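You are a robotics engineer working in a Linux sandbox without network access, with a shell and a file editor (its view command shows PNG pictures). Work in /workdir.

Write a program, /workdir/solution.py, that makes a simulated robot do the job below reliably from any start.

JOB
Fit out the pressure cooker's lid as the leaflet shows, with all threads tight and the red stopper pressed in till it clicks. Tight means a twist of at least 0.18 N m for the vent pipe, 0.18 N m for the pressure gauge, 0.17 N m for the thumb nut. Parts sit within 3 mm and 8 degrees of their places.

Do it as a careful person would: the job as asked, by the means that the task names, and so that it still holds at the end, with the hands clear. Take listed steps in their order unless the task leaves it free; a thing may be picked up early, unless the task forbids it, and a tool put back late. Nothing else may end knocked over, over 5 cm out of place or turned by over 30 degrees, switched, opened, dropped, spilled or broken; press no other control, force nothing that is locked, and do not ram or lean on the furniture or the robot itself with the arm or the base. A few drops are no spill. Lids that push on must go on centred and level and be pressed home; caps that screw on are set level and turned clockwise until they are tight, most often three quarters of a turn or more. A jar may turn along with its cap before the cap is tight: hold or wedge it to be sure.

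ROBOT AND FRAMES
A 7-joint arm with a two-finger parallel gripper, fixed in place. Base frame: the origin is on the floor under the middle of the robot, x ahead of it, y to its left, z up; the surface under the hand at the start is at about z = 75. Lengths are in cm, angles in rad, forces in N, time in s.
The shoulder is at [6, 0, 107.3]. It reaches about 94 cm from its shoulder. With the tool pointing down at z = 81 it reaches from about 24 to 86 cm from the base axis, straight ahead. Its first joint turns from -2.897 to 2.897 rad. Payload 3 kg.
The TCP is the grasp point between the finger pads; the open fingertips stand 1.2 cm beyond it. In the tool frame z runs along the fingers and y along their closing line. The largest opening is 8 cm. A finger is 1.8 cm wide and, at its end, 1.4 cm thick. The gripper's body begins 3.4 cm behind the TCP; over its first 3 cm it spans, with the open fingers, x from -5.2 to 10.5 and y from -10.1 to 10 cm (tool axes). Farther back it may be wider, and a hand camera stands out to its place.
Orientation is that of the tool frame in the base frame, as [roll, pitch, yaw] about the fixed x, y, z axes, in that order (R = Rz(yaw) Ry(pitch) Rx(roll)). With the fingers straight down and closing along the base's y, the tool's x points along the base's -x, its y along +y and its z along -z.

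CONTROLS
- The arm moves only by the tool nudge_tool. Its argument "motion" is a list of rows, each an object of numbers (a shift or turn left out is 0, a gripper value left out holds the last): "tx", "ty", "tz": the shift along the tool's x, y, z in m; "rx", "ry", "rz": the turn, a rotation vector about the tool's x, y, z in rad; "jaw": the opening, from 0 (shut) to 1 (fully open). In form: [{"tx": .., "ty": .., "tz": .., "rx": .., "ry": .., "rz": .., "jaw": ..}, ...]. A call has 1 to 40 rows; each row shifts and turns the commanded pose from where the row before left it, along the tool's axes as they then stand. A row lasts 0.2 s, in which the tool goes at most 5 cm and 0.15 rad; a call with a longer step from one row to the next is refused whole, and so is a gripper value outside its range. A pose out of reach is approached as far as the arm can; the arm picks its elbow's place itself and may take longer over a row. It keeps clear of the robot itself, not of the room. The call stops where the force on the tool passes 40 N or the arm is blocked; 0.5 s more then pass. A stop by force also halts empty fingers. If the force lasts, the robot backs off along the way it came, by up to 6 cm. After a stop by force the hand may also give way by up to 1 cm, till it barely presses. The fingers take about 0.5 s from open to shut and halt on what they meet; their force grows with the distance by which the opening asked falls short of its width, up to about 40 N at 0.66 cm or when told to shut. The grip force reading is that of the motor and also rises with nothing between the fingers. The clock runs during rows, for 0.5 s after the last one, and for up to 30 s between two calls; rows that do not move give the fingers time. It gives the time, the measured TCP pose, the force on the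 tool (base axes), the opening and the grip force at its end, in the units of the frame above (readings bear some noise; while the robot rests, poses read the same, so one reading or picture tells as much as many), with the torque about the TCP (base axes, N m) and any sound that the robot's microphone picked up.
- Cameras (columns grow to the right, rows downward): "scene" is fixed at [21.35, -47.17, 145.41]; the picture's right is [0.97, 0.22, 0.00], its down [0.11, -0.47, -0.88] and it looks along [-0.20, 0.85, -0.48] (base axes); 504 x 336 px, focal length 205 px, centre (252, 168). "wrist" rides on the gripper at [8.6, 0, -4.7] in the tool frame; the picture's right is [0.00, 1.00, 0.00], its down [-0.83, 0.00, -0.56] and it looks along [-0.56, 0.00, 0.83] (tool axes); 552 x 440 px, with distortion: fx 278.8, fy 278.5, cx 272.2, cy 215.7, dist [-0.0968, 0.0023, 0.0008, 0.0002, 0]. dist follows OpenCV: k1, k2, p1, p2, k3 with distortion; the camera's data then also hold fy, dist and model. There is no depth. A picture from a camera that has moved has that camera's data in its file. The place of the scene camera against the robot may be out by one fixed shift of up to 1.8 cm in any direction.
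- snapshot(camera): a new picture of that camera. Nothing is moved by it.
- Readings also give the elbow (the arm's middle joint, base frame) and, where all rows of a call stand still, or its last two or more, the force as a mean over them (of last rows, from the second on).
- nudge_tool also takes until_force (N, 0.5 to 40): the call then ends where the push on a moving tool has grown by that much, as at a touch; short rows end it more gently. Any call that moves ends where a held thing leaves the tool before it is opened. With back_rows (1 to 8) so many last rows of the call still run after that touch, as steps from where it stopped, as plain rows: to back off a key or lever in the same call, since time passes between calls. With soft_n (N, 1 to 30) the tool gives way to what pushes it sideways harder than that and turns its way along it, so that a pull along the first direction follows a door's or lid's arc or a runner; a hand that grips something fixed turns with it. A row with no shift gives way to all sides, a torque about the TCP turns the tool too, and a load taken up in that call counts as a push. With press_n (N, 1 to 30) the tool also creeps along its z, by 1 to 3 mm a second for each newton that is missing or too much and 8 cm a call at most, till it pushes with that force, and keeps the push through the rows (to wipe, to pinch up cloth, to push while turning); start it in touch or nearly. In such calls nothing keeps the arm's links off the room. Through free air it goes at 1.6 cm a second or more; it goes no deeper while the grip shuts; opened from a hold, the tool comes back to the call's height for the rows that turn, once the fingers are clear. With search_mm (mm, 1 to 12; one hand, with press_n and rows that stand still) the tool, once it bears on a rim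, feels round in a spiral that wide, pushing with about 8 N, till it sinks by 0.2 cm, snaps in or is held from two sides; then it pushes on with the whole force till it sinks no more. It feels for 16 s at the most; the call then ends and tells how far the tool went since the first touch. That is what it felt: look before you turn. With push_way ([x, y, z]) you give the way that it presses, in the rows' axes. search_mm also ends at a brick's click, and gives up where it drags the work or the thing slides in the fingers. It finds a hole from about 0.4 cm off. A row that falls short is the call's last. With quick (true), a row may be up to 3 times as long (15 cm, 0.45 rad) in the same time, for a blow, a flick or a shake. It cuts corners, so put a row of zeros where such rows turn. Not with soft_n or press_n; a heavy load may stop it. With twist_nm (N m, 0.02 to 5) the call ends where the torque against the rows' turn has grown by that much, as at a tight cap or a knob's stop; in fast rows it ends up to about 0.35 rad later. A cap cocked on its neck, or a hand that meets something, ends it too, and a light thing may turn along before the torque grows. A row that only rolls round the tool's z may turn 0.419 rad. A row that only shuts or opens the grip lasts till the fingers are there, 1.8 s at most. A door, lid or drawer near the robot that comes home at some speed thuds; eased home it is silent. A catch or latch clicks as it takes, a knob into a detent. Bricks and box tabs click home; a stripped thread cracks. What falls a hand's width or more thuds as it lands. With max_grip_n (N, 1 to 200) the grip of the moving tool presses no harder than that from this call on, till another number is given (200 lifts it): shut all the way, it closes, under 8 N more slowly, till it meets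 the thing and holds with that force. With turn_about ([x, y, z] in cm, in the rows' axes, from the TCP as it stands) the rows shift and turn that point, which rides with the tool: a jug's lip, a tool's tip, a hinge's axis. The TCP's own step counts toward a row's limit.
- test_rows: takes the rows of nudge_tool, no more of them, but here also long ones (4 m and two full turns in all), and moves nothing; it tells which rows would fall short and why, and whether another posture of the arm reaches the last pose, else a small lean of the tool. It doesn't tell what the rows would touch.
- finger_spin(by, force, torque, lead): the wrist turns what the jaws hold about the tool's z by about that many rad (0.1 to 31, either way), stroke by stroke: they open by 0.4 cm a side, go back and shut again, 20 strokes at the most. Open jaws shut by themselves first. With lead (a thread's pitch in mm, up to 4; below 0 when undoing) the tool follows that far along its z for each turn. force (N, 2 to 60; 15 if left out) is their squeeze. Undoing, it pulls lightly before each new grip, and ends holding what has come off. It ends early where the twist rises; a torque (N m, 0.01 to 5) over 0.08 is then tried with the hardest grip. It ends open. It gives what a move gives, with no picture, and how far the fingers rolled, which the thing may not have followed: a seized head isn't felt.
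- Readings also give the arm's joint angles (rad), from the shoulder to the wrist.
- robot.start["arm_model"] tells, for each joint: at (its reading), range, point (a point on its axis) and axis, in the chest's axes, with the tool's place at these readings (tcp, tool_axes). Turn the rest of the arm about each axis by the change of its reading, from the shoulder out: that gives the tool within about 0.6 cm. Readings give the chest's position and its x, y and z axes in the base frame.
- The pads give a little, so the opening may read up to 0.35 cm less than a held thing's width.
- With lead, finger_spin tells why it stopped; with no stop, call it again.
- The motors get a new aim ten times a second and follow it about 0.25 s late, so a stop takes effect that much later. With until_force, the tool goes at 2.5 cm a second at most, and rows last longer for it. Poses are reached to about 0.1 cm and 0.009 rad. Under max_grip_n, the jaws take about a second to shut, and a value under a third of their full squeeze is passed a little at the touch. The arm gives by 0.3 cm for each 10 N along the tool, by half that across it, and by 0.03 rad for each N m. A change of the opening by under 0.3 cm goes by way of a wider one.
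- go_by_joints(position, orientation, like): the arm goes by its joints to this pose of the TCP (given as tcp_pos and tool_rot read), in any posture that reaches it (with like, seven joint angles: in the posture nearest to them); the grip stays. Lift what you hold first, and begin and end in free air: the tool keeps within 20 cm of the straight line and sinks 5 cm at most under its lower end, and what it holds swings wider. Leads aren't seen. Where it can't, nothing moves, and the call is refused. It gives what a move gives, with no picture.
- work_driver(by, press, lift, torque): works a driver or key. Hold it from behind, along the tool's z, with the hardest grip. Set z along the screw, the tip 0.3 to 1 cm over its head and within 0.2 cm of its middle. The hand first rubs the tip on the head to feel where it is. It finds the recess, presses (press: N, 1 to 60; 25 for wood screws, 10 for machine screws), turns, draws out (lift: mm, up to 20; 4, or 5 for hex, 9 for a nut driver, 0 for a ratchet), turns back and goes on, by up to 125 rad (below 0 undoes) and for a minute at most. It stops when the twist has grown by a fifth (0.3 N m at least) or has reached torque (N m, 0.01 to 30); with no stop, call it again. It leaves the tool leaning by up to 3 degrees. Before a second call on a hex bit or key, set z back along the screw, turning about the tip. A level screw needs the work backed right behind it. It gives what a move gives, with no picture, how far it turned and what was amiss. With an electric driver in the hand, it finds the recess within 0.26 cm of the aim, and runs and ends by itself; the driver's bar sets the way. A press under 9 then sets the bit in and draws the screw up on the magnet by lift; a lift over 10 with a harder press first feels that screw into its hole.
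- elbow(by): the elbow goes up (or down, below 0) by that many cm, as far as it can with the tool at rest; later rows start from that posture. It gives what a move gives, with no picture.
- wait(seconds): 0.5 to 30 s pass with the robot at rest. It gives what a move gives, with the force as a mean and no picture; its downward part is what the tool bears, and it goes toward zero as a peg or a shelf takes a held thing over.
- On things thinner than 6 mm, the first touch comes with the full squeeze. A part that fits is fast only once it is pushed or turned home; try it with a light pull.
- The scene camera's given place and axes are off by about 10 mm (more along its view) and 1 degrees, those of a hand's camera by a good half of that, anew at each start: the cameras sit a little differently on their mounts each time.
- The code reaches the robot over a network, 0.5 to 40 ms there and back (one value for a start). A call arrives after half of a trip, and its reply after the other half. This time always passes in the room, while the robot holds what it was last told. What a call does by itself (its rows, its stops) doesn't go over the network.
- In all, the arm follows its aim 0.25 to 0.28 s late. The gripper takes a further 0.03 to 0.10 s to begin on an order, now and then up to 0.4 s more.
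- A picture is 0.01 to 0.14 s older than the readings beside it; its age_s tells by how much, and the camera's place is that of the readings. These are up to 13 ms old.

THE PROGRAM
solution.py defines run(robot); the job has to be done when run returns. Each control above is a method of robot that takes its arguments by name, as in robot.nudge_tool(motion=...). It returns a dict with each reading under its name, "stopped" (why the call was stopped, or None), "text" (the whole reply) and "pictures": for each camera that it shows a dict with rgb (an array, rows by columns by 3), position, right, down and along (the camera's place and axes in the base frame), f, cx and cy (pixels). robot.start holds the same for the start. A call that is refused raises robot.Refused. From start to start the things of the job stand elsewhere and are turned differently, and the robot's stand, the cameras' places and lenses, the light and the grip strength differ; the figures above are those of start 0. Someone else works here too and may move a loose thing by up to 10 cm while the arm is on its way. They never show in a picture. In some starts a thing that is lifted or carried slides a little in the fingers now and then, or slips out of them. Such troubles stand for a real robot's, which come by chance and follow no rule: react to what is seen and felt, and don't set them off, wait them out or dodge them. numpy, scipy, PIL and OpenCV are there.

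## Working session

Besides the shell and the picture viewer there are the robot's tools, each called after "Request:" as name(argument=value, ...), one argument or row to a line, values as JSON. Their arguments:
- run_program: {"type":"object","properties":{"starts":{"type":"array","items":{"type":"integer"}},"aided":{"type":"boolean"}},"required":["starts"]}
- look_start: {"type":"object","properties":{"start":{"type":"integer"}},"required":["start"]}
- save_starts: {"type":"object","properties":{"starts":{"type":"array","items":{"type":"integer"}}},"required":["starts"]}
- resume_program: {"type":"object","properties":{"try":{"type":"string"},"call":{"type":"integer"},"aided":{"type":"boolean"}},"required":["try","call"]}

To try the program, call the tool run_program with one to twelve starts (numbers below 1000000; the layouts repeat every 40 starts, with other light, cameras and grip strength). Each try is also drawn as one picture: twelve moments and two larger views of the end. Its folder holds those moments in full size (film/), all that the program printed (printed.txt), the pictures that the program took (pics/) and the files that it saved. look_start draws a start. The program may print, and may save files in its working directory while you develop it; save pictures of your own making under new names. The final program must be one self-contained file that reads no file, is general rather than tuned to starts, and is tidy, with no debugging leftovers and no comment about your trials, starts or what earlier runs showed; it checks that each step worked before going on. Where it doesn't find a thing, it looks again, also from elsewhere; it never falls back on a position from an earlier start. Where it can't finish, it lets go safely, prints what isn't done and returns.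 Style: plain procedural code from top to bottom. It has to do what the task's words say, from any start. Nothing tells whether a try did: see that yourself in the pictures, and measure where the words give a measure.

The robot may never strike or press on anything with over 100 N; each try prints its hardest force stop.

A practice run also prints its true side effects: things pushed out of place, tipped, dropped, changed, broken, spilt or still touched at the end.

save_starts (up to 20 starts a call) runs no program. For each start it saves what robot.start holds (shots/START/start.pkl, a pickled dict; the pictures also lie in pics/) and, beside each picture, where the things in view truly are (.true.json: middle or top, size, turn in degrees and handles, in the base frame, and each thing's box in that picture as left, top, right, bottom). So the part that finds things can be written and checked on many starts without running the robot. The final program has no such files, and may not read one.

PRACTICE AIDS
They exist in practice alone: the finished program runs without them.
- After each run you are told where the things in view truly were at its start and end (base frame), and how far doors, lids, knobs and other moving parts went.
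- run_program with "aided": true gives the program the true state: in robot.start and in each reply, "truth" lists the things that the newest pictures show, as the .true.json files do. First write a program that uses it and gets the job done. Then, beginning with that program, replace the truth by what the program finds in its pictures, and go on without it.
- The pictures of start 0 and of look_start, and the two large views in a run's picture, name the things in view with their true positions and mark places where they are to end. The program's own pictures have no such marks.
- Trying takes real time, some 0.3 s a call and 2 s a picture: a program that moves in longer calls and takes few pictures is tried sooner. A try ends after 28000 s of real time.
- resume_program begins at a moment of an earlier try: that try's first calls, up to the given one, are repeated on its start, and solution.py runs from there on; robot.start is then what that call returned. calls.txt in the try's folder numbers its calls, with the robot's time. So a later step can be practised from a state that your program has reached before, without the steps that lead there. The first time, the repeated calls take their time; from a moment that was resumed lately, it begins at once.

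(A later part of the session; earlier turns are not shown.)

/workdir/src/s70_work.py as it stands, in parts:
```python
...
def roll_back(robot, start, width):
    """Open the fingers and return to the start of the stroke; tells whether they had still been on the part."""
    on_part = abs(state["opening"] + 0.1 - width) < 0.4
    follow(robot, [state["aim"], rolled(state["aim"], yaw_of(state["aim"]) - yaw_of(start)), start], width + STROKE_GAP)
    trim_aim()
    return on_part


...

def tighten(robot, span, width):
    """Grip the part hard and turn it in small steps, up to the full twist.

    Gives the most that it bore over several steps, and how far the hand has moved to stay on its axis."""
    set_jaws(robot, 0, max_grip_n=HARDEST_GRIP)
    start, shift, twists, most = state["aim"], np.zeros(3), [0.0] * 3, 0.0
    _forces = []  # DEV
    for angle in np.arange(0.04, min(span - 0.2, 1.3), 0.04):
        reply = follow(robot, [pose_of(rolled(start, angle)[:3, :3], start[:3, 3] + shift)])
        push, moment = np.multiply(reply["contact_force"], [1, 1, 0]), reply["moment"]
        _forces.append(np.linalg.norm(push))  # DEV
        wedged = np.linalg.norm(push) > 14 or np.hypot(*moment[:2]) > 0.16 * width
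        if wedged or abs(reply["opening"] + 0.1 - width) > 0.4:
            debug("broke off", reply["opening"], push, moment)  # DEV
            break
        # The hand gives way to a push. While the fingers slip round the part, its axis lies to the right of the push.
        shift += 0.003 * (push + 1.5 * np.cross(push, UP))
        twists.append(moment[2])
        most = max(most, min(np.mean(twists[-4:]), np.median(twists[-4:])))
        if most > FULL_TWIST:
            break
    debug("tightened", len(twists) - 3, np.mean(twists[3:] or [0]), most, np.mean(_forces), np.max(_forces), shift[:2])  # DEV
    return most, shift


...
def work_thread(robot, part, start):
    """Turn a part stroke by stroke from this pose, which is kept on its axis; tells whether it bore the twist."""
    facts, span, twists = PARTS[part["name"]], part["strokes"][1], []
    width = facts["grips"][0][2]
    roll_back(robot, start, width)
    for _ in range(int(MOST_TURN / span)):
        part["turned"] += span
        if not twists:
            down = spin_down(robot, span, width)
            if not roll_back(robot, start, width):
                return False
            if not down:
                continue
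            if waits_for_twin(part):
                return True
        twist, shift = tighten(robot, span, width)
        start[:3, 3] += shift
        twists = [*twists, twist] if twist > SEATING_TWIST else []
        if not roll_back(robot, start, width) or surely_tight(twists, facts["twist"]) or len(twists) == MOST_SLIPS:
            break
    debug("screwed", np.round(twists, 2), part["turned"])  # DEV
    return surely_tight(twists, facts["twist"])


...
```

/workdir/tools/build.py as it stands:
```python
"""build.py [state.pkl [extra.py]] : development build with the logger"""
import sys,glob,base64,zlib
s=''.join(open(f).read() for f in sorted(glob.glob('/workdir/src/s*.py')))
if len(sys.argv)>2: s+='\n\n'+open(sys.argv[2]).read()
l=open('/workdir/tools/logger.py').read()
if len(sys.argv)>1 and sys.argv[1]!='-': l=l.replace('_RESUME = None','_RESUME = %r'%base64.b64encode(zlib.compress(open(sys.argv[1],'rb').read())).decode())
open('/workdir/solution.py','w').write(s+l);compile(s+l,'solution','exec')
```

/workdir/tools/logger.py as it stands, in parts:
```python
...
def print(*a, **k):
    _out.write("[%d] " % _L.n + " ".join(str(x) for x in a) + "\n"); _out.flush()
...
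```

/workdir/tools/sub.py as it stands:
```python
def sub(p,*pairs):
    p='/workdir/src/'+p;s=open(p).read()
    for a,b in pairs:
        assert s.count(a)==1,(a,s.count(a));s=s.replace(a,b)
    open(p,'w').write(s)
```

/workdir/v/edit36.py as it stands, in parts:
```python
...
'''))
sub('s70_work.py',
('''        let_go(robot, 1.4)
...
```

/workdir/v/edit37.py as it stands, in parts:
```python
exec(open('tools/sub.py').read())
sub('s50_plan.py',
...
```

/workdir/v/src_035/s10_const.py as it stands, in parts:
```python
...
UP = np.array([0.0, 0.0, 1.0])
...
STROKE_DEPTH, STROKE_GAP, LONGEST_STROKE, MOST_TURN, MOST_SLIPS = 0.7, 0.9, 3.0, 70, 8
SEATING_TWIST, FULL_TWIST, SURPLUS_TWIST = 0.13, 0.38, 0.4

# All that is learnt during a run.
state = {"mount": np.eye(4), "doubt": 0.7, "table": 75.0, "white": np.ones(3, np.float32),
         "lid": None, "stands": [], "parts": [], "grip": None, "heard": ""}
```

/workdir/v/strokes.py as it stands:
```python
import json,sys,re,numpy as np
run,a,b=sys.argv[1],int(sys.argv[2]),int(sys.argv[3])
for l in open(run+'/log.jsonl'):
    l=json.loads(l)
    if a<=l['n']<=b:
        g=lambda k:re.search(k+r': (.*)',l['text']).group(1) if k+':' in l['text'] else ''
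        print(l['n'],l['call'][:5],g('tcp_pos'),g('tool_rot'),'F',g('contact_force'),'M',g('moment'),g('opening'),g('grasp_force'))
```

```bash
cd /workdir; cat > v/shifts.py <<'EOF'
import glob,re,numpy as np,sys
for f in sorted(sum((glob.glob(f'data/{t}_*/notes.txt') for t in sys.argv[1:]),[])):
    out=[];s=np.zeros(2);m=0;n=0
    for l in open(f):
        if '] tightened' in l:
            s=s+np.array(re.findall(r'-?\d+\.\d*',l.split('[')[-1]),float);m=max(m,np.abs(s).max());n+=1
        if '] screwed' in l: out.append('%d:%.2f(%.2f %.2f)'%(n,m,*s));s=np.zeros(2);m=0;n=0
    print(f.split('/')[1],'  '.join(out))
EOF
python v/shifts.py 035 036; grep -h "grasp_force" data/036_start230/log.jsonl | head -0; python v/strokes.py data/036_start225 1166 1197
```

```text
035_start280 5:0.14(-0.05 -0.12)  1:0.04(-0.03 -0.04)  1:0.06(-0.06 0.01)  1:0.06(0.00 0.06)
035_start282 1:0.01(0.01 0.01)  6:0.08(-0.08 0.00)  1:0.08(-0.05 -0.08)  1:0.03(0.03 0.01)
035_start286 4:0.06(-0.03 -0.00)  3:0.01(0.01 -0.01)  4:0.60(-0.30 -0.60)  1:0.00(0.00 0.00)
035_start290 5:0.07(-0.06 0.07)  2:0.03(-0.02 -0.03)
035_start291 3:0.04(0.04 0.00)  1:0.05(-0.05 -0.03)  1:0.05(0.01 -0.05)  2:0.10(-0.10 -0.03)
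035_start294 3:0.05(-0.04 -0.01)  5:0.10(-0.10 -0.04)  1:0.02(0.01 -0.02)  1:0.02(-0.02 0.00)
035_start299 4:0.09(-0.09 -0.03)  4:0.02(0.01 0.00)  2:0.22(-0.22 0.04)  1:0.05(-0.05 -0.01)
035_start301 4:0.11(-0.01 0.01)  3:0.03(-0.02 -0.03)
035_start306 8:0.08(-0.05 -0.01)  1:0.01(-0.01 0.01)  4:0.11(-0.07 -0.11)  4:0.15(-0.12 -0.01)
035_start309 8:0.27(0.02 -0.27)  1:0.08(-0.08 -0.03)
035_start311 8:0.14(-0.02 -0.11)  2:0.07(0.00 -0.07)  4:0.07(-0.07 -0.05)  4:0.20(-0.13 0.04)
035_start315 5:0.12(-0.12 0.05)  3:0.01(-0.01 -0.01)  3:0.05(-0.02 -0.05)  1:0.03(-0.02 -0.03)
036_start223 8:0.09(-0.04 0.03)  1:0.02(-0.02 -0.02)  5:0.07(-0.02 -0.01)  5:0.22(-0.06 -0.22)
036_start224 3:0.12(-0.09 -0.02)  2:0.07(-0.05 -0.07)  4:0.65(-0.29 -0.65)  3:0.18(-0.12 -0.17)
036_start225 8:0.05(-0.05 0.03)  1:0.03(0.03 -0.01)  8:0.65(-0.33 -0.65)  8:0.09(-0.06 0.05)
036_start226 8:0.13(-0.01 -0.05)  1:0.02(0.01 -0.02)  4:0.15(0.09 -0.15)  4:0.09(-0.02 -0.01)
036_start227 3:0.15(-0.15 -0.02)  1:0.02(-0.02 -0.02)  1:0.07(-0.03 -0.07)  1:0.04(-0.02 0.04)
036_start228 8:0.18(-0.05 -0.04)  1:0.03(-0.03 -0.01)  4:0.10(-0.04 0.02)  4:0.14(-0.08 -0.14)
036_start229 7:0.08(-0.01 -0.05)  1:0.02(0.01 -0.02)  3:0.07(-0.07 0.05)  3:0.05(0.01 -0.02)
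036_start230 7:0.07(0.03 -0.03)  1:0.03(-0.03 -0.02)  8:2.45(-1.66 -2.45)  3:0.05(0.05 0.01)
036_start231 8:0.22(-0.05 -0.22)  1:0.07(-0.02 -0.07)  5:0.06(-0.01 -0.02)  5:0.10(-0.10 -0.02)
036_start232 4:0.06(0.01 -0.06)  1:0.01(-0.01 -0.01)  1:0.04(0.04 0.04)  1:0.01(-0.01 0.01)
036_start233 4:0.09(-0.01 -0.06)  1:0.11(-0.11 0.01)  1:0.04(-0.04 0.03)  1:0.05(-0.05 -0.01)
036_start261 8:0.09(-0.04 -0.04)  1:0.03(0.03 -0.02)  6:0.10(0.01 -0.03)  6:0.16(-0.12 -0.16)
1166 nudge [54.01, 23.25, 82.2] [3.141, -0.003, -0.122] F [-2.6, -0.1, 4.8] M [0.1, -0.02, -0.16] 2.19 20.7
1167 nudge [54.01, 23.23, 82.2] [-3.141, -0.003, -0.162] F [-1.5, -1.9, 2.1] M [0.08, -0.02, -0.1] 2.2 21.2
1168 nudge [54.02, 23.23, 82.2] [-3.141, -0.003, -0.202] F [-2.6, -0.4, 4.6] M [-0.01, 0.02, -0.1] 2.11 21.0
1169 nudge [54.02, 23.22, 82.2] [-3.142, -0.004, -0.243] F [-2.5, -1.2, 3.4] M [0.05, 0.03, -0.14] 2.12 21.4
1170 nudge [54.01, 23.22, 82.2] [-3.142, -0.005, -0.279] F [-0.6, -0.8, 1.6] M [0.11, 0.01, -0.09] 2.11 21.1
1171 nudge [54.01, 23.21, 82.19] [3.142, -0.002, -0.318] F [-2.1, -1.5, 2.0] M [0.14, -0.02, 0.05] 2.11 21.0
1172 nudge [53.99, 23.21, 82.19] [-3.142, -0.002, -0.353] F [3.2, -1.0, -0.5] M [0.05, -0.1, 0.17] 2.11 20.8
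1173 nudge [53.99, 23.21, 82.18] [3.142, -0.004, -0.392] F [1.5, 0.1, 0.5] M [-0.08, 0.03, 0.18] 2.1 21.2
1174 nudge [53.99, 23.2, 82.17] [3.141, -0.003, -0.433] F [-0.5, -1.1, 0.8] M [0.06, -0.07, 0.18] 2.12 20.7
1175 nudge [54.0, 23.19, 82.17] [-3.141, 0.002, -0.471] F [1.0, -2.2, 0.7] M [0.06, -0.09, 0.16] 2.14 20.8
1176 nudge [53.98, 23.19, 82.16] [-3.141, -0.003, -0.515] F [-0.8, -3.9, 5.5] M [0.01, -0.04, 0.14] 2.17 20.5
1177 nudge [53.96, 23.2, 82.16] [-3.142, 0.004, -0.553] F [0.8, -1.7, -0.2] M [0.1, -0.08, 0.13] 2.18 21.2
1178 nudge [53.96, 23.19, 82.16] [-3.142, 0.004, -0.595] F [-2.9, -2.5, 5.1] M [0.03, -0.02, 0.08] 2.22 21.1
1179 nudge [53.97, 23.19, 82.15] [-3.14, 0.003, -0.637] F [0.2, -0.7, 0.0] M [0.02, 0.0, 0.07] 2.23 20.6
1180 nudge [53.97, 23.19, 82.15] [3.141, 0.004, -0.676] F [-2.2, -1.9, 4.9] M [0.01, -0.01, 0.06] 2.24 21.0
1181 nudge [53.98, 23.18, 82.15] [-3.141, 0.003, -0.714] F [0.4, 0.4, -0.1] M [0.01, 0.02, 0.08] 2.24 21.0
1182 nudge [53.96, 23.19, 82.15] [-3.14, 0.002, -0.757] F [3.2, -0.6, -0.5] M [0.05, -0.07, 0.01] 2.24 21.3
1183 nudge [53.96, 23.19, 82.15] [-3.141, 0.002, -0.799] F [3.0, -0.6, 0.5] M [-0.06, -0.05, 0.01] 2.24 21.3
1184 nudge [53.96, 23.19, 82.14] [-3.14, 0.001, -0.843] F [0.6, 0.0, 1.9] M [0.01, 0.02, -0.04] 2.22 21.0
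1185 nudge [53.97, 23.17, 82.14] [-3.142, 0.0, -0.88] F [2.7, 1.6, 0.7] M [-0.06, -0.03, -0.07] 2.21 20.7
1186 nudge [53.98, 23.15, 82.14] [3.141, 0.0, -0.921] F [2.8, 0.2, 0.0] M [-0.03, -0.05, -0.05] 2.21 21.1
1187 nudge [53.98, 23.15, 82.14] [3.142, 0.0, -0.96] F [-0.8, -0.1, 0.6] M [0.05, 0.0, -0.09] 2.17 20.8
1188 nudge [53.99, 23.14, 82.13] [-3.141, 0.0, -1.0] F [-1.9, -0.7, 1.9] M [-0.03, -0.02, -0.08] 2.15 21.3
1189 nudge [54.0, 23.11, 82.14] [-3.14, 0.001, -1.048] F [4.0, 0.8, -0.4] M [-0.07, 0.0, -0.13] 2.09 20.1
1190 nudge [53.99, 23.1, 82.14] [-3.14, -0.002, -1.08] F [-1.0, -1.9, 2.4] M [0.0, -0.03, -0.12] 2.1 21.1
1191 nudge [53.99, 23.09, 82.14] [-3.14, -0.002, -1.117] F [-1.3, -2.3, 4.7] M [0.04, -0.07, 0.07] 2.1 20.7
1192 nudge [53.97, 23.1, 82.14] [-3.14, -0.004, -1.148] F [2.4, -1.9, -0.1] M [-0.01, -0.19, 0.11] 2.1 21.4
1193 nudge [53.97, 23.08, 82.14] [-3.14, -0.003, -1.189] F [3.6, 1.1, -0.6] M [-0.04, 0.05, 0.2] 2.14 20.7
1194 nudge [53.96, 23.08, 82.14] [-3.141, -0.002, -1.235] F [-0.5, 0.3, -0.1] M [-0.03, -0.07, 0.15] 2.12 21.3
1195 nudge [53.96, 23.06, 82.14] [-3.14, -0.004, -1.269] F [-0.6, -1.2, 1.2] M [0.0, -0.05, 0.2] 2.16 21.2
1196 nudge [53.95, 23.08, 82.16] [-3.141, -0.005, -1.312] F [0.9, -2.6, -0.6] M [0.0, 0.08, 0.11] 2.17 21.4
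1197 nudge [53.9, 23.12, 82.15] [-3.14, 0.002, -0.117] F [0.6, -0.4, -0.1] M [-0.02, -0.02, 0.0] 3.18 0.1
```

```bash
cd /workdir; awk -F'[][]' '$2>=690 && $2<=860' data/036_start230/notes.txt | cut -c1-150; ls data/036_start230/state_*; cat > v/edit38.py <<'EOF'
exec(open('tools/sub.py').read())
sub('s70_work.py',
('''def tighten(robot, span, width):
    """Grip the part hard and turn it in small steps, up to the full twist.

    Gives the most that it bore over several steps, and how far the hand has moved to stay on its axis."""
''','''def tighten(robot, span, width, given):
    """Grip the part hard and turn it in small steps, up to the full twist; the hand has given way so far already.

    Gives the most that the part bore over several steps, and how far the hand has moved to stay on its axis."""
'''),
('''        shift += 0.003 * (push + 1.5 * np.cross(push, UP))
''','''        shift = np.clip(shift + 0.003 * (push + 1.5 * np.cross(push, UP)), -MOST_GIVE - given, MOST_GIVE - given)
'''),
('''    width = facts["grips"][0][2]
    roll_back(robot, start, width)
''','''    width, planned = facts["grips"][0][2], start[:3, 3].copy()
    roll_back(robot, start, width)
'''),
('''tighten(robot, span, width)
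        start''','''tighten(robot, span, width, start[:3, 3] - planned)
        start'''))
sub('s10_const.py',
('''SEATING_TWIST, FULL_TWIST, SURPLUS_TWIST = 0.13, 0.38, 0.4
''','''SEATING_TWIST, FULL_TWIST, SURPLUS_TWIST = 0.13, 0.38, 0.4

# How far the hand may give way sideways on a thread; any farther, and it would drag the lid along.
MOST_GIVE = 0.2
'''))
EOF
python v/edit38.py
```

```text
[690] stroke 0.13 [-0.03 -0.06  0.04] [-2.8, -3.4, 2.0] -0.01 2.15 False
[692] stroke 0.13 [-0.03 -0.09  0.06] [-2.0, -3.0, 2.0] 0.0 2.23 False
[694] stroke 0.13 [-0.03 -0.07  0.04] [-2.1, -3.8, 3.1] -0.01 2.21 False
[696] stroke 0.13 [-0.08 -0.1   0.05] [-1.8, -3.8, 2.6] -0.04 2.07 False
[698] stroke 0.13 [-0.06 -0.04  0.03] [0.4, -0.4, -0.6] -0.01 2.09 False
[700] stroke 0.13 [-0.02  0.    0.03] [-0.4, 0.7, 0.6] -0.02 2.17 False
[702] stroke 0.13 [ 0.   -0.04  0.04] [-0.4, 0.8, 0.0] 0.03 2.09 True
[711] lid 0.67 [-0.08 -0.02  0.  ] 0.33
[711] inspect thumb nut 0.78 [ 0.02 -0.    0.02] 0.65 -0.0
[711] strokes -2.27 1.45
[711] ===== thumb nut t 1540 clock 1063.2
[720] close thumb nut 0.77 [70.65  4.84 75.67] 0.92
[720] nut face 0.93 0.21
[720] grasp (True, True, array([0. , 0. , 0.6]), 0, 0, 3.7, array([-0.79, 11.89]))
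[723] still there 0.81
[725] gripped 2.23 2.3 [-0.02 -0.01 -0.  ]
[729] held thumb nut 0.73 0.71 [-0.02  0.01 -0.03] [ 0.   -0.02  0.  ]
[729] lid 0.62 [-0.   -0.01  0.  ] -0.01
[729] lined up [-0.01 -0.01  0.  ] 0.0
[731] slid to 0.6 [ 0.03 -0.04]
[738] stroke 0.13 [ 0.02 -0.01  0.06] [1.5, 0.1, 0.7] 0.04 2.16 False
[740] stroke 0.13 [0.04 0.03 0.07] [0.4, -0.1, 4.1] 0.02 2.19 False
[742] stroke 0.13 [ 0.06  0.08 -0.01] [1.3, 2.3, -0.6] -0.04 2.23 False
[744] stroke 0.13 [ 0.02 -0.03  0.08] [0.1, 0.4, 3.4] -0.02 2.23 False
[746] stroke 0.13 [0.04 0.03 0.04] [-0.1, -0.3, 2.9] -0.04 2.21 False
[748] stroke 0.13 [ 0.02 -0.02  0.04] [-0.8, -0.2, 4.3] 0.01 2.09 False
[750] stroke 0.13 [ 0.01 -0.03  0.04] [1.7, 0.0, 0.3] -0.02 2.09 False
[752] stroke 0.13 [0.07 0.05 0.05] [0.9, 0.0, -0.7] 0.02 2.1 False
[754] stroke 0.13 [ 0.03 -0.02  0.05] [-1.4, -0.4, -0.3] -0.03 2.08 False
[756] stroke 0.13 [ 0.01 -0.05  0.04] [1.5, 1.8, 0.5] -0.04 2.08 False
[758] stroke 0.13 [0.05 0.02 0.05] [3.4, 1.0, 0.1] 0.03 2.09 False
[760] stroke 0.13 [ 0.05 -0.    0.05] [3.2, -0.6, 2.2] -0.02 2.09 False
[762] stroke 0.13 [-0.02 -0.05  0.04] [0.0, 0.5, 0.5] 0.01 2.1 False
[764] stroke 0.13 [0.04 0.01 0.03] [2.7, 2.5, 0.1] 0.0 2.1 False
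[766] stroke 0.13 [ 0.02 -0.02  0.05] [-0.2, 0.1, 0.1] -0.02 2.1 False
[768] stroke 0.13 [0.03 0.   0.03] [1.0, -0.3, 0.3] 0.02 2.1 False
[770] stroke 0.13 [ 0.02 -0.01  0.02] [0.8, 1.5, -0.2] -0.02 2.09 False
[772] stroke 0.13 [0.03 0.   0.06] [-0.6, 0.0, 2.5] -0.04 2.16 False
[774] stroke 0.13 [ 0.   -0.04  0.05] [1.2, -0.1, -0.2] 0.0 2.2 False
[776] stroke 0.13 [-0.   -0.05  0.04] [-0.6, -3.4, 0.7] 0.01 2.21 False
[778] stroke 0.13 [-0.01 -0.05  0.08] [0.1, -4.0, 0.1] -0.02 2.26 False
[780] stroke 0.13 [ 0.01 -0.04  0.05] [0.1, -0.7, 0.2] -0.01 2.05 False
[782] stroke 0.13 [ 0.02 -0.04  0.03] [0.7, -3.4, 0.9] 0.03 2.07 False
[784] stroke 0.13 [-0.01 -0.08  0.03] [3.7, 0.7, -0.4] -0.02 2.09 False
[786] stroke 0.13 [ 0.02 -0.    0.04] [0.3, -1.8, 2.3] 0.09 2.06 True
[819] tightened 31 0.13 0.26 2.22 5.95 [ 0.06 -0.13]
[852] tightened 31 0.1 0.22 2.3 5.41 [-0.07 -0.18]
data/036_start230/state_0051.pkl
data/036_start230/state_0079.pkl
data/036_start230/state_0107.pkl
data/036_start230/state_0126.pkl
data/036_start230/state_0413.pkl
data/036_start230/state_0474.pkl
data/036_start230/state_0513.pkl
data/036_start230/state_0543.pkl
data/036_start230/state_0574.pkl
data/036_start230/state_0594.pkl
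data/036_start230/state_0623.pkl
data/036_start230/state_0711.pkl
data/036_start230/state_1068.pkl
data/036_start230/state_1183.pkl
```

```bash
cd /workdir; python tools/build.py data/036_start230/state_0711.pkl; sed -n 709,713p runs/036_start230/calls.txt | cut -c1-120
```

```text
709 1062.2 s nudge_tool
710 1063.2 s wait
711 1063.2 s snapshot
712 1068.5 s nudge_tool
713 1069.5 s wait
```

Request:
resume_program(
  try="036_start230",
  call=711,
)

```text
start 230: the program ran to its end; ended at 1599 s after 482 calls; force stops 0; side effects: none; picture: runs/037_start230/film.png
truly, at the start (base frame, cm): cooker lid middle [39.5, 40.3, 78.4], turned -48.0 degrees; fibre washer middle [9.2, 57.3, 77.0], turned -45.0 degrees; fibre washer middle [15.6, 50.9, 77.0], turned -45.0 degrees; valve weight middle [32.1, 73.8, 76.5], turned 79.0 degrees; lock pin middle [18.7, 75.3, 76.6], turned -20.0 degrees; heat shield middle [61.1, 19.3, 77.2], turned -43.0 degrees; lid handle middle [54.6, 2.7, 76.2], turned 136.0 degrees; vent pipe middle [40.4, 74.0, 76.9], turned -138.0 degrees; pressure gauge middle [21.1, 53.7, 77.5], turned -113.0 degrees; safety stopper middle [29.0, 67.2, 76.9], turned 75.0 degrees; thumb nut middle [70.7, 4.8, 75.7], turned 11.0 degrees; thumb nut middle [74.5, 26.7, 76.5], turned -49.0 degrees; valve board middle [20.1, 61.8, 76.5], turned -45.0 degrees
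truly, at the end (base frame, cm): cooker lid middle [39.2, 39.9, 78.4], turned -50.0 degrees; fibre washer middle [39.6, 48.3, 79.5], turned -113.0 degrees; valve weight middle [39.6, 48.4, 83.3], turned 116.0 degrees; lock pin middle [37.0, 31.5, 80.5], turned -61.0 degrees; heat shield middle [38.4, 39.2, 79.2], turned -50.0 degrees; lid handle middle [38.4, 39.3, 82.1], turned 130.0 degrees; vent pipe middle [39.6, 48.4, 81.7], turned -31.0 degrees; pressure gauge middle [47.7, 38.9, 81.5], turned -84.0 degrees; safety stopper middle [30.5, 39.1, 80.0], turned 45.0 degrees; thumb nut middle [42.5, 34.5, 81.2], turned 76.0 degrees; thumb nut middle [34.4, 44.0, 81.2], turned 33.0 degrees; valve board middle [20.1, 61.8, 76.5], turned -45.0 degrees; handle board middle [63.1, 21.5, 76.5], turned -43.0 degrees; cooker lid leaflet middle [66.5, 64.1, 88.3], turned -51.0 degrees
```

```bash
cd /workdir; cp -rn runs/037_* data/; grep -v "stroke 0" data/037_start230/notes.txt | cut -c1-130 | sed -n 8,50p
```

```text
[18] held thumb nut 0.51 0.73 [-0.05  0.01 -0.06] [0.   0.04 0.  ]
[18] lid 0.63 [ 0.01 -0.01  0.  ] 0.08
[18] lined up [ 0.06 -0.01 -0.06] 0.01
[20] slid to 0.65 [-0.03 -0.05]
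[108] tightened 31 0.14 0.27 0.9 2.82 [-0.03 -0.06]
[141] tightened 31 0.09 0.22 2.0 4.01 [ 0.03 -0.14]
[174] tightened 31 0.07 0.21 4.09 7.42 [-0.21  0.  ]
[207] tightened 31 0.05 0.22 7.02 11.32 [0.   0.01]
[240] tightened 31 0.06 0.24 7.33 10.31 [0. 0.]
[273] tightened 31 0.06 0.22 7.2 11.5 [ 0.   -0.02]
[306] tightened 31 0.08 0.26 7.15 11.29 [0. 0.]
[307] screwed [0.27 0.22 0.21 0.22 0.24 0.22 0.26] 44.95
[315] lid 0.63 [ 0.11 -0.19  0.  ] -2.11
[315] inspect thumb nut 0.72 [ 0.04 -0.03  0.03] 0.75 0.0
[315] strokes -1.97 1.4
[315] ===== thumb nut t 499 clock 1402.6
[322] lid 0.64 [ 0.02 -0.02 -0.  ] -0.05
[322] inspect thumb nut 0.73 [ 0.01 -0.01 -0.01] 0.1 0.0
[359] tightened 30 0.17 0.36 0.9 3.1 [-0.01 -0.01]
[391] tightened 30 0.1 0.3 0.86 1.99 [0.03 0.02]
[423] tightened 30 0.1 0.31 1.2 4.3 [-0.03 -0.04]
[424] screwed [0.36 0.3  0.31] 42.0
[432] lid 0.63 [-0.03 -0.02 -0.  ] 0.05
[432] inspect thumb nut 0.76 [ 0.02 -0.01  0.01] 0.24 -0.0
[432] ===== weight t 642 clock 1505.6
[443] close weight 0.65 [32.   73.8  76.46] 0.15
[443] grasp (True, True, array([0.35, 0.  , 0.25]), 15, 15, 4.6, array([0.52, 5.53]))
[446] still there 0.44
[448] gripped 3.12 3.2 [0.04 0.03 0.05]
[452] held weight 0.55 0.57 [-0.08  0.01 -0.02] [ 0.    0.02 -0.  ]
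[452] lid 0.61 [-0.03 -0.02  0.  ] -0.13
[452] lined up [-0.01  0.01  0.  ] 0.0
[454] slid to 1.47 [ 0.06 -0.03]
[455] slid to 0.0 [ 0.09 -0.04]
[463] lid 0.66 [0.01 0.   0.  ] 0.08
[463] inspect weight 0.75 [0.   0.05 0.02] 0.21 -0.0
[481] lid 0.67 [ 0.03  0.03 -0.  ] 0.01
[481] inspect gauge 0.75 [ 0.08 -0.05  0.08] 0.65 -0.0
[481] inspect stopper 0.9 [-0.03  0.05  0.06] 2.4 0.01
[481] inspect lock pin 0.8 [0.03 0.04 0.02] 1.37 -0.01
[481] inspect handle 0.61 [-0.08  0.02 -0.01] 0.36 -0.17
[481] inspect thumb nut 0.7 [ 0.03 -0.    0.  ] 0.75 -0.0
[481] inspect thumb nut 0.76 [ 0.02 -0.04 -0.01] 0.7 0.0
```

```bash
cd /workdir; cat > v/edit39.py <<'EOF'
exec(open('tools/sub.py').read())
sub('s70_work.py',('''np.linalg.norm(push) > 14''','''np.linalg.norm(push) > 18'''))
sub('s10_const.py',('''MOST_GIVE = 0.2''','''MOST_GIVE = 0.25'''))
EOF
python v/edit39.py; python tools/final.py; awk 'length>120{print FILENAME": "FNR": "length}' solution.py; grep -n "debug\|checkpoint\|DEV\|truth\|open(\|pickle\|import " solution.py; python -m pyflakes solution.py 2>&1 | head; wc -l solution.py; python - <<'EOF'
import ast,re
s=open('/workdir/solution.py').read();t=ast.parse(s)
names=[n.name for n in t.body if isinstance(n,ast.FunctionDef)]
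for n in t.body:
    if isinstance(n,ast.Assign):
        for x in ast.walk(n.targets[0]):
            if isinstance(x,ast.Name): names.append(x.id)
print('unused',[n for n in names if len(re.findall(r'\b'+n+r'\b',s))<2])
for f in t.body:
    if isinstance(f,ast.FunctionDef):
        st={x.id for x in ast.walk(f) if isinstance(x,ast.Name) and isinstance(x.ctx,ast.Store)}|{a.arg for a in f.args.args}
        ld={x.id for x in ast.walk(f) if isinstance(x,ast.Name) and isinstance(x.ctx,ast.Load)}
        if st-ld-{'_'}: print(f.name,st-ld-{'_'})
EOF
cat src/s20_shapes.py src/s30_see.py src/s32_match.py
```

```text
5:import functools
6:import itertools
8:import cv2
9:import numpy as np
10:from scipy.spatial.transform import Rotation
1901:def reopen(part):
1910:        reopen(part)
1937:            reopen(part)
python3.13: No module named pyflakes
1990 solution.py
unused []


# ---------------------------------------------------------------- poses and shapes

def pose_of(axes, place):
    pose = np.eye(4)
    pose[:3, :3], pose[:3, 3] = axes, place
    return pose


def turn(vector):
    return cv2.Rodrigues(np.asarray(vector, float))[0]


def turn_between(a, b):
    """The smallest turn that takes the unit vector a to b."""
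    axis = np.cross(a, b)
    if np.linalg.norm(axis) < 1e-9:
        return np.eye(3) if a @ b > 0 else turn(np.pi * unit(np.cross(a, [0.6, 0.8, 0.01])))
    return turn(unit(axis) * np.arctan2(np.linalg.norm(axis), a @ b))


def unit(vector):
    return vector / (np.linalg.norm(vector, axis=-1, keepdims=True) + 1e-12)


def wrap(angle):
    return (angle + np.pi) % (2 * np.pi) - np.pi


def upright(place, yaw=0.0):
    return pose_of(turn([0, 0, yaw]), place)


def raised(pose, height):
    return pose_of(pose[:3, :3], pose[:3, 3] + height * UP)


def yaw_of(pose):
    return np.arctan2(pose[1, 0], pose[0, 0])


def tilt_of(pose):
    return np.arccos(np.clip(pose[2, 2], -1, 1))


def outof(pose, points):
    return np.asarray(points, float) @ pose[:3, :3].T + pose[:3, 3]


def into(pose, points):
    return (np.asarray(points, float) - pose[:3, 3]) @ pose[:3, :3]


def body(profile, at=(0, 0), half=(0, 0), solid=True, gap=0.17):
    """A profile of (radius, height) points swept round a rectangle of the given half sides."""
    profile, at, half = np.array(profile, float), np.array(at, float), np.array(half, float)
    steps = np.diff(profile, axis=0)
    normals = unit(np.column_stack([steps[:, 1], -steps[:, 0]]))
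    rims = []
    for i in range(1, len(profile) - 1):
        radius, height = profile[i]
        count = 4 * int(np.clip(round(radius * np.pi / 2 / gap), 3, 50))
        angles = (np.arange(count) + 0.5) * 2 * np.pi / count
        out = np.column_stack([np.cos(angles), np.sin(angles)])
        base = np.sign(out) * half
        for k in np.flatnonzero(half):
            count = int(half[k] / gap) + 1
            along = np.outer(np.linspace(-1, 1, count + 2)[1:-1], half * np.eye(2)[k])
            for side in (np.eye(2)[1 - k], -np.eye(2)[1 - k]):
                out = np.vstack([out, np.tile(side, (count, 1))])
                base = np.vstack([base, along + side * half])
        before, after = normals[i - 1], normals[i]
        convex = before[0] * after[1] - before[1] * after[0] > 0
        fixed = [height, *before, *after, convex, before @ after < 0.95 and
                 min(np.linalg.norm(steps[i - 1:i + 1], axis=1)) > 0.25]
        rims.append(np.column_stack([at + base + radius * out, out, np.tile(fixed, (len(out), 1))]))
    walls = [(*(profile[i] + steps[i] * t), *normals[i], *steps[i]) for i in range(len(steps))
             if steps[i, 1] > 0.25
             for t in np.linspace(0, 1, int(steps[i, 1] / gap) + 3)[1:-1]]
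    rising = np.flatnonzero(steps[:, 1] > 0)
    outer = np.vstack([profile[[i, i + 1]] for i in rising]) if solid else None
    return {"at": at, "half": half, "rims": np.vstack(rims), "outer": outer, "profile": profile,
            "walls": np.array(walls).reshape(-1, 6)}


def hole(radius, height, at=(0, 0)):
    return body([(radius + 1, height), (radius, height), (radius, height - 1)], at, solid=False, gap=0.12)


def moved(shape, shift):
    """The shape shifted within its own frame."""
    x, y, z = shift
    return [{"at": part["at"] + [x, y], "half": part["half"], "profile": part["profile"] + [0, z],
             "outer": None if part["outer"] is None else part["outer"] + [0, z],
             "rims": part["rims"] + np.pad([x, y, 0, 0, z], (0, 6)), "walls": part["walls"] + [0, z, 0, 0, 0, 0]}
            for part in shape]


def inside(shape, points, grow=0.0):
    """Which of the points (in the shape's own frame) lie within it."""
    hit = np.zeros(points.shape[:-1], bool)
    for part in shape:
        if part["outer"] is None:
            continue
        radii, heights = part["outer"].T
        near = (points[..., 2] > heights[0] - grow) & (points[..., 2] < heights[-1] + grow)
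        some = points[near]
        off = np.maximum(np.abs(some[:, :2] - part["at"]) - part["half"], 0)
        hit[near] |= np.hypot(*off.T) < np.interp(some[:, 2], heights, radii) + grow
    return hit


def ring_of(part, radius, height, count):
    angles = (np.arange(count) + 0.5) * 2 * np.pi / count
    out = np.column_stack([np.cos(angles), np.sin(angles)])
    return np.column_stack([part["at"] + np.sign(out) * part["half"] + radius * out, np.full(count, height)])


def pieces_of(shape):
    """The corners of the convex pieces that make up a shape."""
    for part in shape:
        if "pieces" not in part:
            pairs = [] if part["outer"] is None else part["outer"].reshape(-1, 2, 2)
            part["pieces"] = [np.vstack([ring_of(part, *end, 20) for end in pair]) for pair in pairs]
    return [piece for part in shape for piece in part["pieces"]]


def ball_of(shape):
    """The middle and radius of a ball round a shape."""
    corners = np.vstack(pieces_of(shape))
    middle = (corners.min(axis=0) + corners.max(axis=0)) / 2
    return middle, np.linalg.norm(corners - middle, axis=1).max()


def edges_of(shape, eye):
    """All edge points of a shape with their directions, and which of them show from the eye."""
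    points, ways, shown = [], [], []
    for part in shape:
        rims, walls = part["rims"], part["walls"]
        point, out = rims[:, [0, 1, 4]], rims[:, 2:4]
        sight = eye - point
        level = np.sum(sight[:, :2] * out, axis=1)
        first = rims[:, 5] * level + rims[:, 6] * sight[:, 2] > 0
        second = rims[:, 7] * level + rims[:, 8] * sight[:, 2] > 0
        points.append(point)
        ways.append(np.column_stack([-out[:, 1], out[:, 0], np.zeros(len(out))]))
        shown.append((first != second) & (rims[:, 9] > 0) | first & second & (rims[:, 10] > 0))
        radius, height, across, up, widen, rise = walls.T
        for side in (1, -1):
            corner = np.tile(part["at"], (len(walls), 1))
            for _ in range(2):
                sight = eye[:2] - corner
                cosine = (radius - up * (eye[2] - height) / across) / (np.hypot(*sight.T) + 1e-9)
                angle = np.arctan2(sight[:, 1], sight[:, 0]) + side * np.arccos(np.clip(cosine, -1, 1))
                out = np.column_stack([np.cos(angle), np.sin(angle)])
                corner = part["at"] + np.sign(out) * part["half"]
            points.append(np.column_stack([corner + radius[:, None] * out, height]))
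            ways.append(unit(np.column_stack([widen[:, None] * out, rise])))
            shown.append(np.abs(cosine) < 0.97)
    points, ways, shown = np.vstack(points), np.vstack(ways), np.concatenate(shown)
    rays = points[shown, None] + unit(eye - points[shown])[:, None] * RAY_STEPS[:, None]
    shown[shown] = ~inside(shape, rays, -0.015).any(axis=1)
    return points, ways, shown


# ---------------------------------------------------------------- pictures

def view_of(picture, opening):
    """A wrist picture with the camera's nominal pose and the tool's pose that goes with it."""
    left, _, right = np.linalg.svd(np.column_stack([picture[k] for k in ("right", "down", "along")]))
    nominal = pose_of(left @ right, picture["position"])
    return {"image": cv2.GaussianBlur(picture["rgb"].astype(np.float32), (0, 0), 0.6),
            "nominal": nominal, "tool": nominal @ np.linalg.inv(CAMERA_ON_TOOL), "opening": opening,
            "focal": np.array([picture["f"], picture.get("fy", picture["f"])]),
            "centre": np.array([picture["cx"], picture["cy"]]),
            "lens": np.array(picture.get("dist", np.zeros(5)), float)}


def camera_of(view):
    return view["nominal"] @ state["mount"]


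def to_pixels(view, local):
    """Pixels of points in the camera's frame; points out of sight land far outside the picture."""
    depth = np.maximum(local[..., 2], 1e-3)
    x, y = local[..., 0] / depth, local[..., 1] / depth
    r2 = np.minimum(x * x + y * y, 3.0)
    k1, k2, p1, p2, k3 = view["lens"]
    gain = 1 + r2 * (k1 + r2 * (k2 + r2 * k3))
    bent = np.stack([x * gain + 2 * p1 * x * y + p2 * (r2 + 2 * x * x),
                     y * gain + 2 * p2 * x * y + p1 * (r2 + 2 * y * y)], axis=-1)
    return np.clip(bent * view["focal"] + view["centre"], -5000, 5000)


def project(view, points):
    return to_pixels(view, into(camera_of(view), points))


def rays_of(view, pixels):
    matrix = np.array([[view["focal"][0], 0, view["centre"][0]], [0, view["focal"][1], view["centre"][1]], [0, 0, 1]])
    flat = cv2.undistortPoints(np.asarray(pixels, float).reshape(-1, 1, 2), matrix, view["lens"])[:, 0]
    return unit(np.column_stack([flat, np.ones(len(flat))])) @ camera_of(view)[:3, :3].T


def sample(image, pixels):
    """The picture's values at an array of pixels of any shape."""
    flat = pixels.reshape(-1, 2).astype(np.float32)
    padded = np.zeros((len(flat) // 1024 + 1, 1024, 2), np.float32)
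    padded.reshape(-1, 2)[:len(flat)] = flat
    values = cv2.remap(image, padded, None, cv2.INTER_LINEAR, borderMode=cv2.BORDER_REPLICATE)
    return values.reshape(-1, *image.shape[2:])[:len(flat)].reshape(pixels.shape[:-1] + image.shape[2:])


def finger_boxes(opening):
    boxes = []
    for near, far, low, high in FINGER_BOXES:
        for side in (1, -1):
            y = sorted([side * (opening / 2 + near), side * (opening / 2 + far)])
            boxes.append([[-FINGER_HALF, y[0], low], [FINGER_HALF, y[1], high]])
    return np.array(boxes)


def in_sight(view, points):
    """Which points lie in the picture with no finger, hand or held thing before them."""
    height, width = view["image"].shape[:2]
    pixels = project(view, points)
    clear = np.all((pixels > 3) & (pixels < [width - 4, height - 4]), axis=1)
    eye = into(view["tool"], camera_of(view)[:3, 3])
    ways = into(view["tool"], points) - eye + 1e-9
    boxes = np.concatenate([finger_boxes(view["opening"]), [PALM_BOX], view.get("held", np.zeros((0, 2, 3)))])
    boxes = boxes + np.array([[-1], [1]]) * state["doubt"]
    crossings = (boxes[None] - eye) / ways[:, None, None]
    enter, leave = crossings.min(axis=2).max(axis=2), crossings.max(axis=2).min(axis=2)
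    return clear & ~np.any((enter < leave) & (enter < 1) & (leave > 0), axis=1)


def outline(shape, pose, view, blockers=()):
    """The edge points that a view should show: places, pixels and normals in the picture."""
    eye = camera_of(view)[:3, 3]
    points, ways, shown = edges_of(shape, into(pose, eye))
    points, ways = outof(pose, points[shown]), ways[shown] @ pose[:3, :3].T
    keep = in_sight(view, points)
    for other, other_pose in blockers:
        rays = points[:, None] + unit(eye - points)[:, None] * RAY_STEPS[:, None]
        keep &= ~inside(other, into(other_pose, rays), 0.05).any(axis=1)
    points, ways = points[keep], ways[keep]
    pixels = project(view, points)
    along = unit(project(view, points + 0.02 * ways) - pixels)
    return points, pixels, np.column_stack([along[:, 1], -along[:, 0]])


def find_edges(view, pixels, normals, reach):
    """For each point the offset (pixels) of the likeliest edge along its normal, and that edge's weight."""
    offsets = np.arange(-reach - 1.5, reach + 1.6, 0.5)
    along = np.column_stack([-normals[:, 1], normals[:, 0]])
    grid = (pixels[:, None, None] + offsets[:, None, None] * normals[:, None, None]
            + np.array([-1.0, 0, 1])[:, None] * along[:, None, None])
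    values = sample(view["image"], grid)
    across = np.linalg.norm((values[:, 3:] - values[:, :-3]).mean(axis=2), axis=-1) / 1.5
    between = values[:, 1:-2] + values[:, 2:-1]
    lengthwise = np.linalg.norm(between[:, :, 2] - between[:, :, 0], axis=-1) / 4
    places = offsets[1:-2] + 0.25
    left, middle, right = across[:, :-2], across[:, 1:-1], across[:, 2:]
    weight = middle ** 2 / (middle ** 2 + 2 * lengthwise[:, 1:-1] ** 2 + EDGE_FLOOR ** 2)
    merit = (middle >= left) * (middle > right) * weight * np.sqrt(middle) * np.exp(-(places[1:-1] / reach) ** 2)
    best = np.arange(len(pixels)), merit.argmax(axis=1)
    shift = 0.25 * (left[best] - right[best]) / np.minimum(left[best] - 2 * middle[best] + right[best], -1e-6)
    return places[1:-1][best[1]] + np.clip(shift, -0.25, 0.25), weight[best] * (merit[best] > 0)


def shifted(pose, step):
    return pose_of(turn(step[3:]) @ pose[:3, :3], pose[:3, 3] + step[:3])


def edge_equations(shape, pose, view, reach, blockers):
    """Edge offsets, their weights, and their slopes against the thing's pose and the camera's mount."""
    points, pixels, normals = outline(shape, pose, view, blockers)
    if len(points) < 4:
        return np.zeros(0), np.zeros(0), np.zeros((0, 12))
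    offset, weight = find_edges(view, pixels, normals, reach)
    camera = camera_of(view)
    local = into(camera, points)
    slope = np.column_stack([np.sum((to_pixels(view, local + 1e-3 * axis) - pixels) * normals, axis=1) * 1e3
                             for axis in np.eye(3)])
    world = slope @ camera[:3, :3].T
    return offset, weight, np.hstack([world, np.cross(points - pose[:3, 3], world), -slope, -np.cross(local, slope)])


def fit(shape, pose, views, spread, reaches=(5, 4, 3, 2, 2), blockers=(), mount=False, axes=np.eye(3)):
    """Move a shape till its edges lie on those of the views; gives the pose and the share of edges met.

    spread holds how far it may shift along and turn about the given axes. With mount, the camera's
    seat on the hand is fitted too."""
    count = 12 if mount else 6
    frame = np.kron(np.eye(2), axes)
    prior = np.zeros((12, 12))
    prior[:6, :6] = frame @ np.diag(np.square(spread) ** -1.0) @ frame.T
    prior[6:, 6:] = np.diag(np.square(MOUNT_SPREAD) ** -1.0)
    prior, so_far, support = prior[:count, :count], np.zeros(count), 0.0
    for reach in reaches:
        found = [edge_equations(shape, pose, view, reach, blockers) for view in views]
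        offset, weight, slopes = (np.concatenate(column) for column in zip(*found))
        if len(offset) < 8:
            return pose, 0.0
        slopes, step = slopes[:, :count], np.zeros(count)
        for scale in (0.6, 0.4, 0.25, 0.25):
            trust = weight / (1 + ((offset - slopes @ step) / (scale * reach)) ** 2) ** 2
            step = np.linalg.solve(slopes.T @ (slopes * trust[:, None]) + prior,
                                   slopes.T @ (trust * offset) - prior @ so_far)
        support = np.mean(weight * np.exp(-((offset - slopes @ step) / 1.2) ** 2))
        pose, so_far = shifted(pose, step[:6]), so_far + step
        if mount:
            state["mount"] = state["mount"] @ pose_of(turn(step[9:]), step[6:9])
    return pose, support


# ---------------------------------------------------------------- finding the lid

def grain_of(image):
    """How clearly, and which way, an edge runs at each pixel (with the angle doubled)."""
    image = np.sqrt(image + 6) * 20
    dx, dy = (cv2.Sobel(image, cv2.CV_32F, *order, scale=1 / 8) for order in ((1, 0), (0, 1)))
    xx, yy, xy = (dx * dx).mean(axis=2), (dy * dy).mean(axis=2), (dx * dy).mean(axis=2)
    return np.dstack([xx - yy, 2 * xy]) / (xx + yy + EDGE_FLOOR ** 2)[..., None]


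def in_picture(view, pixels):
    """Which pixels lie in the picture and show something other than the fingers."""
    if "free" not in view:
        free = np.ones(view["image"].shape[:2], np.uint8)
        for box in np.concatenate([finger_boxes(view["opening"]), view.get("held", np.zeros((0, 2, 3)))]):
            corners = np.array(np.meshgrid(*(box + np.array([[-1], [1]]) * state["doubt"]).T)).reshape(3, -1).T
            cv2.fillConvexPoly(free, cv2.convexHull(project(view, outof(view["tool"], corners)).astype(np.int32)), 0)
        free[:3], free[-3:], free[:, :3], free[:, -3:] = 0, 0, 0, 0
        view["free"] = free.astype(np.float32)
    return sample(view["free"], pixels)


def edge_match(points, ways, view):
    """For each set of edge points (last axis but one): their summed agreement with the view, and how many show."""
    pixels = project(view, points)
    along = unit(project(view, points + 0.02 * ways) - pixels)
    if "grain" not in view:
        view["grain"] = cv2.GaussianBlur(grain_of(view["image"]), (0, 0), 1.8)
    grain, shown = sample(view["grain"], pixels), in_picture(view, pixels)
    x, y = along[..., 0], along[..., 1]
    agreement = grain[..., 0] * (y ** 2 - x ** 2) - 2 * grain[..., 1] * x * y
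    return (agreement * shown).sum(axis=-1), shown.sum(axis=-1)


def grid_about(place, reach, step):
    ticks = np.arange(-reach, reach + step / 2, step)
    return np.asarray(place, float) + np.array([(x, y, 0) for x in ticks for y in ticks])


def sweep(points, ways, shifts, views):
    """How well the edge points agree with the views after each of the shifts."""
    scores = []
    for some in np.array_split(shifts, len(shifts) * len(points) // 200000 + 1):
        total, count = np.sum([edge_match(points + some[:, None], ways, view) for view in views], axis=0)
        scores.append(total / (count + 0.2 * len(points)))
    return np.concatenate(scores)


def ground_point(view, pixel, height):
    eye, ray = camera_of(view)[:3, 3], rays_of(view, pixel)
    return eye + ray * ((height - eye[2]) / np.minimum(ray[:, 2:], -0.05))


def spot_lid(view, near=None):
    """The lid's place in one view from its two round edges, and the share of them that is met."""
    angles = np.arange(48) * 2 * np.pi / 48
    out = np.column_stack([np.cos(angles), np.sin(angles), 0 * angles])
    points = np.vstack([out * LID_FLAT, out * LID_RADIUS - [0, 0, LID_SLOPE]])
    ways = np.tile(np.cross(UP, out), (2, 1))
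    if near is None:
        shifts = grid_about(ground_point(view, view["centre"], state["table"] + LID_HEIGHT)[0], 45, 0.6)
    else:
        shifts = np.vstack([grid_about(near + rise * UP, 4.5, 0.3) for rise in np.arange(-3, 3.1, 0.5)])
    scores = sweep(points, ways, shifts, [view])
    return fit(LID_DISH, upright(shifts[scores.argmax()]), [view], [2, 2, 2, 1e-3, 1e-3, 1e-3], (6, 4, 3, 2))


def turn_lid(place, views, shape):
    """The lid's pose at this place, turned so that its fittings agree best with the views."""
    yaws = np.arange(0, 2 * np.pi, 0.02)
    scores = np.zeros(len(yaws))
    for first in range(0, len(yaws), 21):
        some = np.array([turn([0, 0, yaw]) for yaw in yaws[first:first + 21]])
        for view in views:
            points, ways, shown = edges_of(shape, into(upright(place, yaws[first + 10]), camera_of(view)[:3, 3]))
            points, ways = (edges[shown][::3] @ some.transpose(0, 2, 1) for edges in (points, ways))
            scores[first:first + 21] += edge_match(points + place, ways, view)[0]
    return upright(place, yaws[scores.argmax()])


def calibrate(lid, views):
    """Fit the lid and the camera's seat on the hand to views from all round; gives the lid's pose and support."""
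    state["mount"] = np.eye(4)
    slopes, places = [np.hstack([np.zeros((6, 3)), np.diag(0.15 / np.array(MOUNT_SPREAD))])], [np.zeros(6)]
    for view in views:
        seen, support = spot_lid(view, lid[:3, 3])
        axes, local = view["nominal"][:3, :3], into(view["nominal"], seen[:3, 3])
        slopes.append(support ** 2 * np.hstack([np.eye(3), -axes, -axes @ np.cross(np.eye(3), local).T]))
        places.append(support ** 2 * seen[:3, 3])
    first = np.linalg.lstsq(np.vstack(slopes), np.concatenate(places), rcond=None)[0]
    state["mount"], level = pose_of(turn(first[6:]), first[3:6]), [3, 3, 3, 1e-3, 1e-3]
    lid, _ = fit(LID_DISH, upright(first[:3]), views, level + [1e-3], (8, 6, 4, 3), mount=True)
    lid = turn_lid(lid[:3, 3], views, LID_FITTINGS)
    lid, _ = fit(LID_DISH + LID_FITTINGS, lid, views, level + [0.1], (4, 3, 3, 2, 2, 2), mount=True)
    return fit(LID_FITTINGS, lid, views, level + [0.1], (2,))
```

```bash
cd /workdir; cp solution.py v/final_b.py; cp -r src v/src_final_b; md5sum solution.py
```

```text
be3173ee97f8f55713f782c7b0ba4907  solution.py
```

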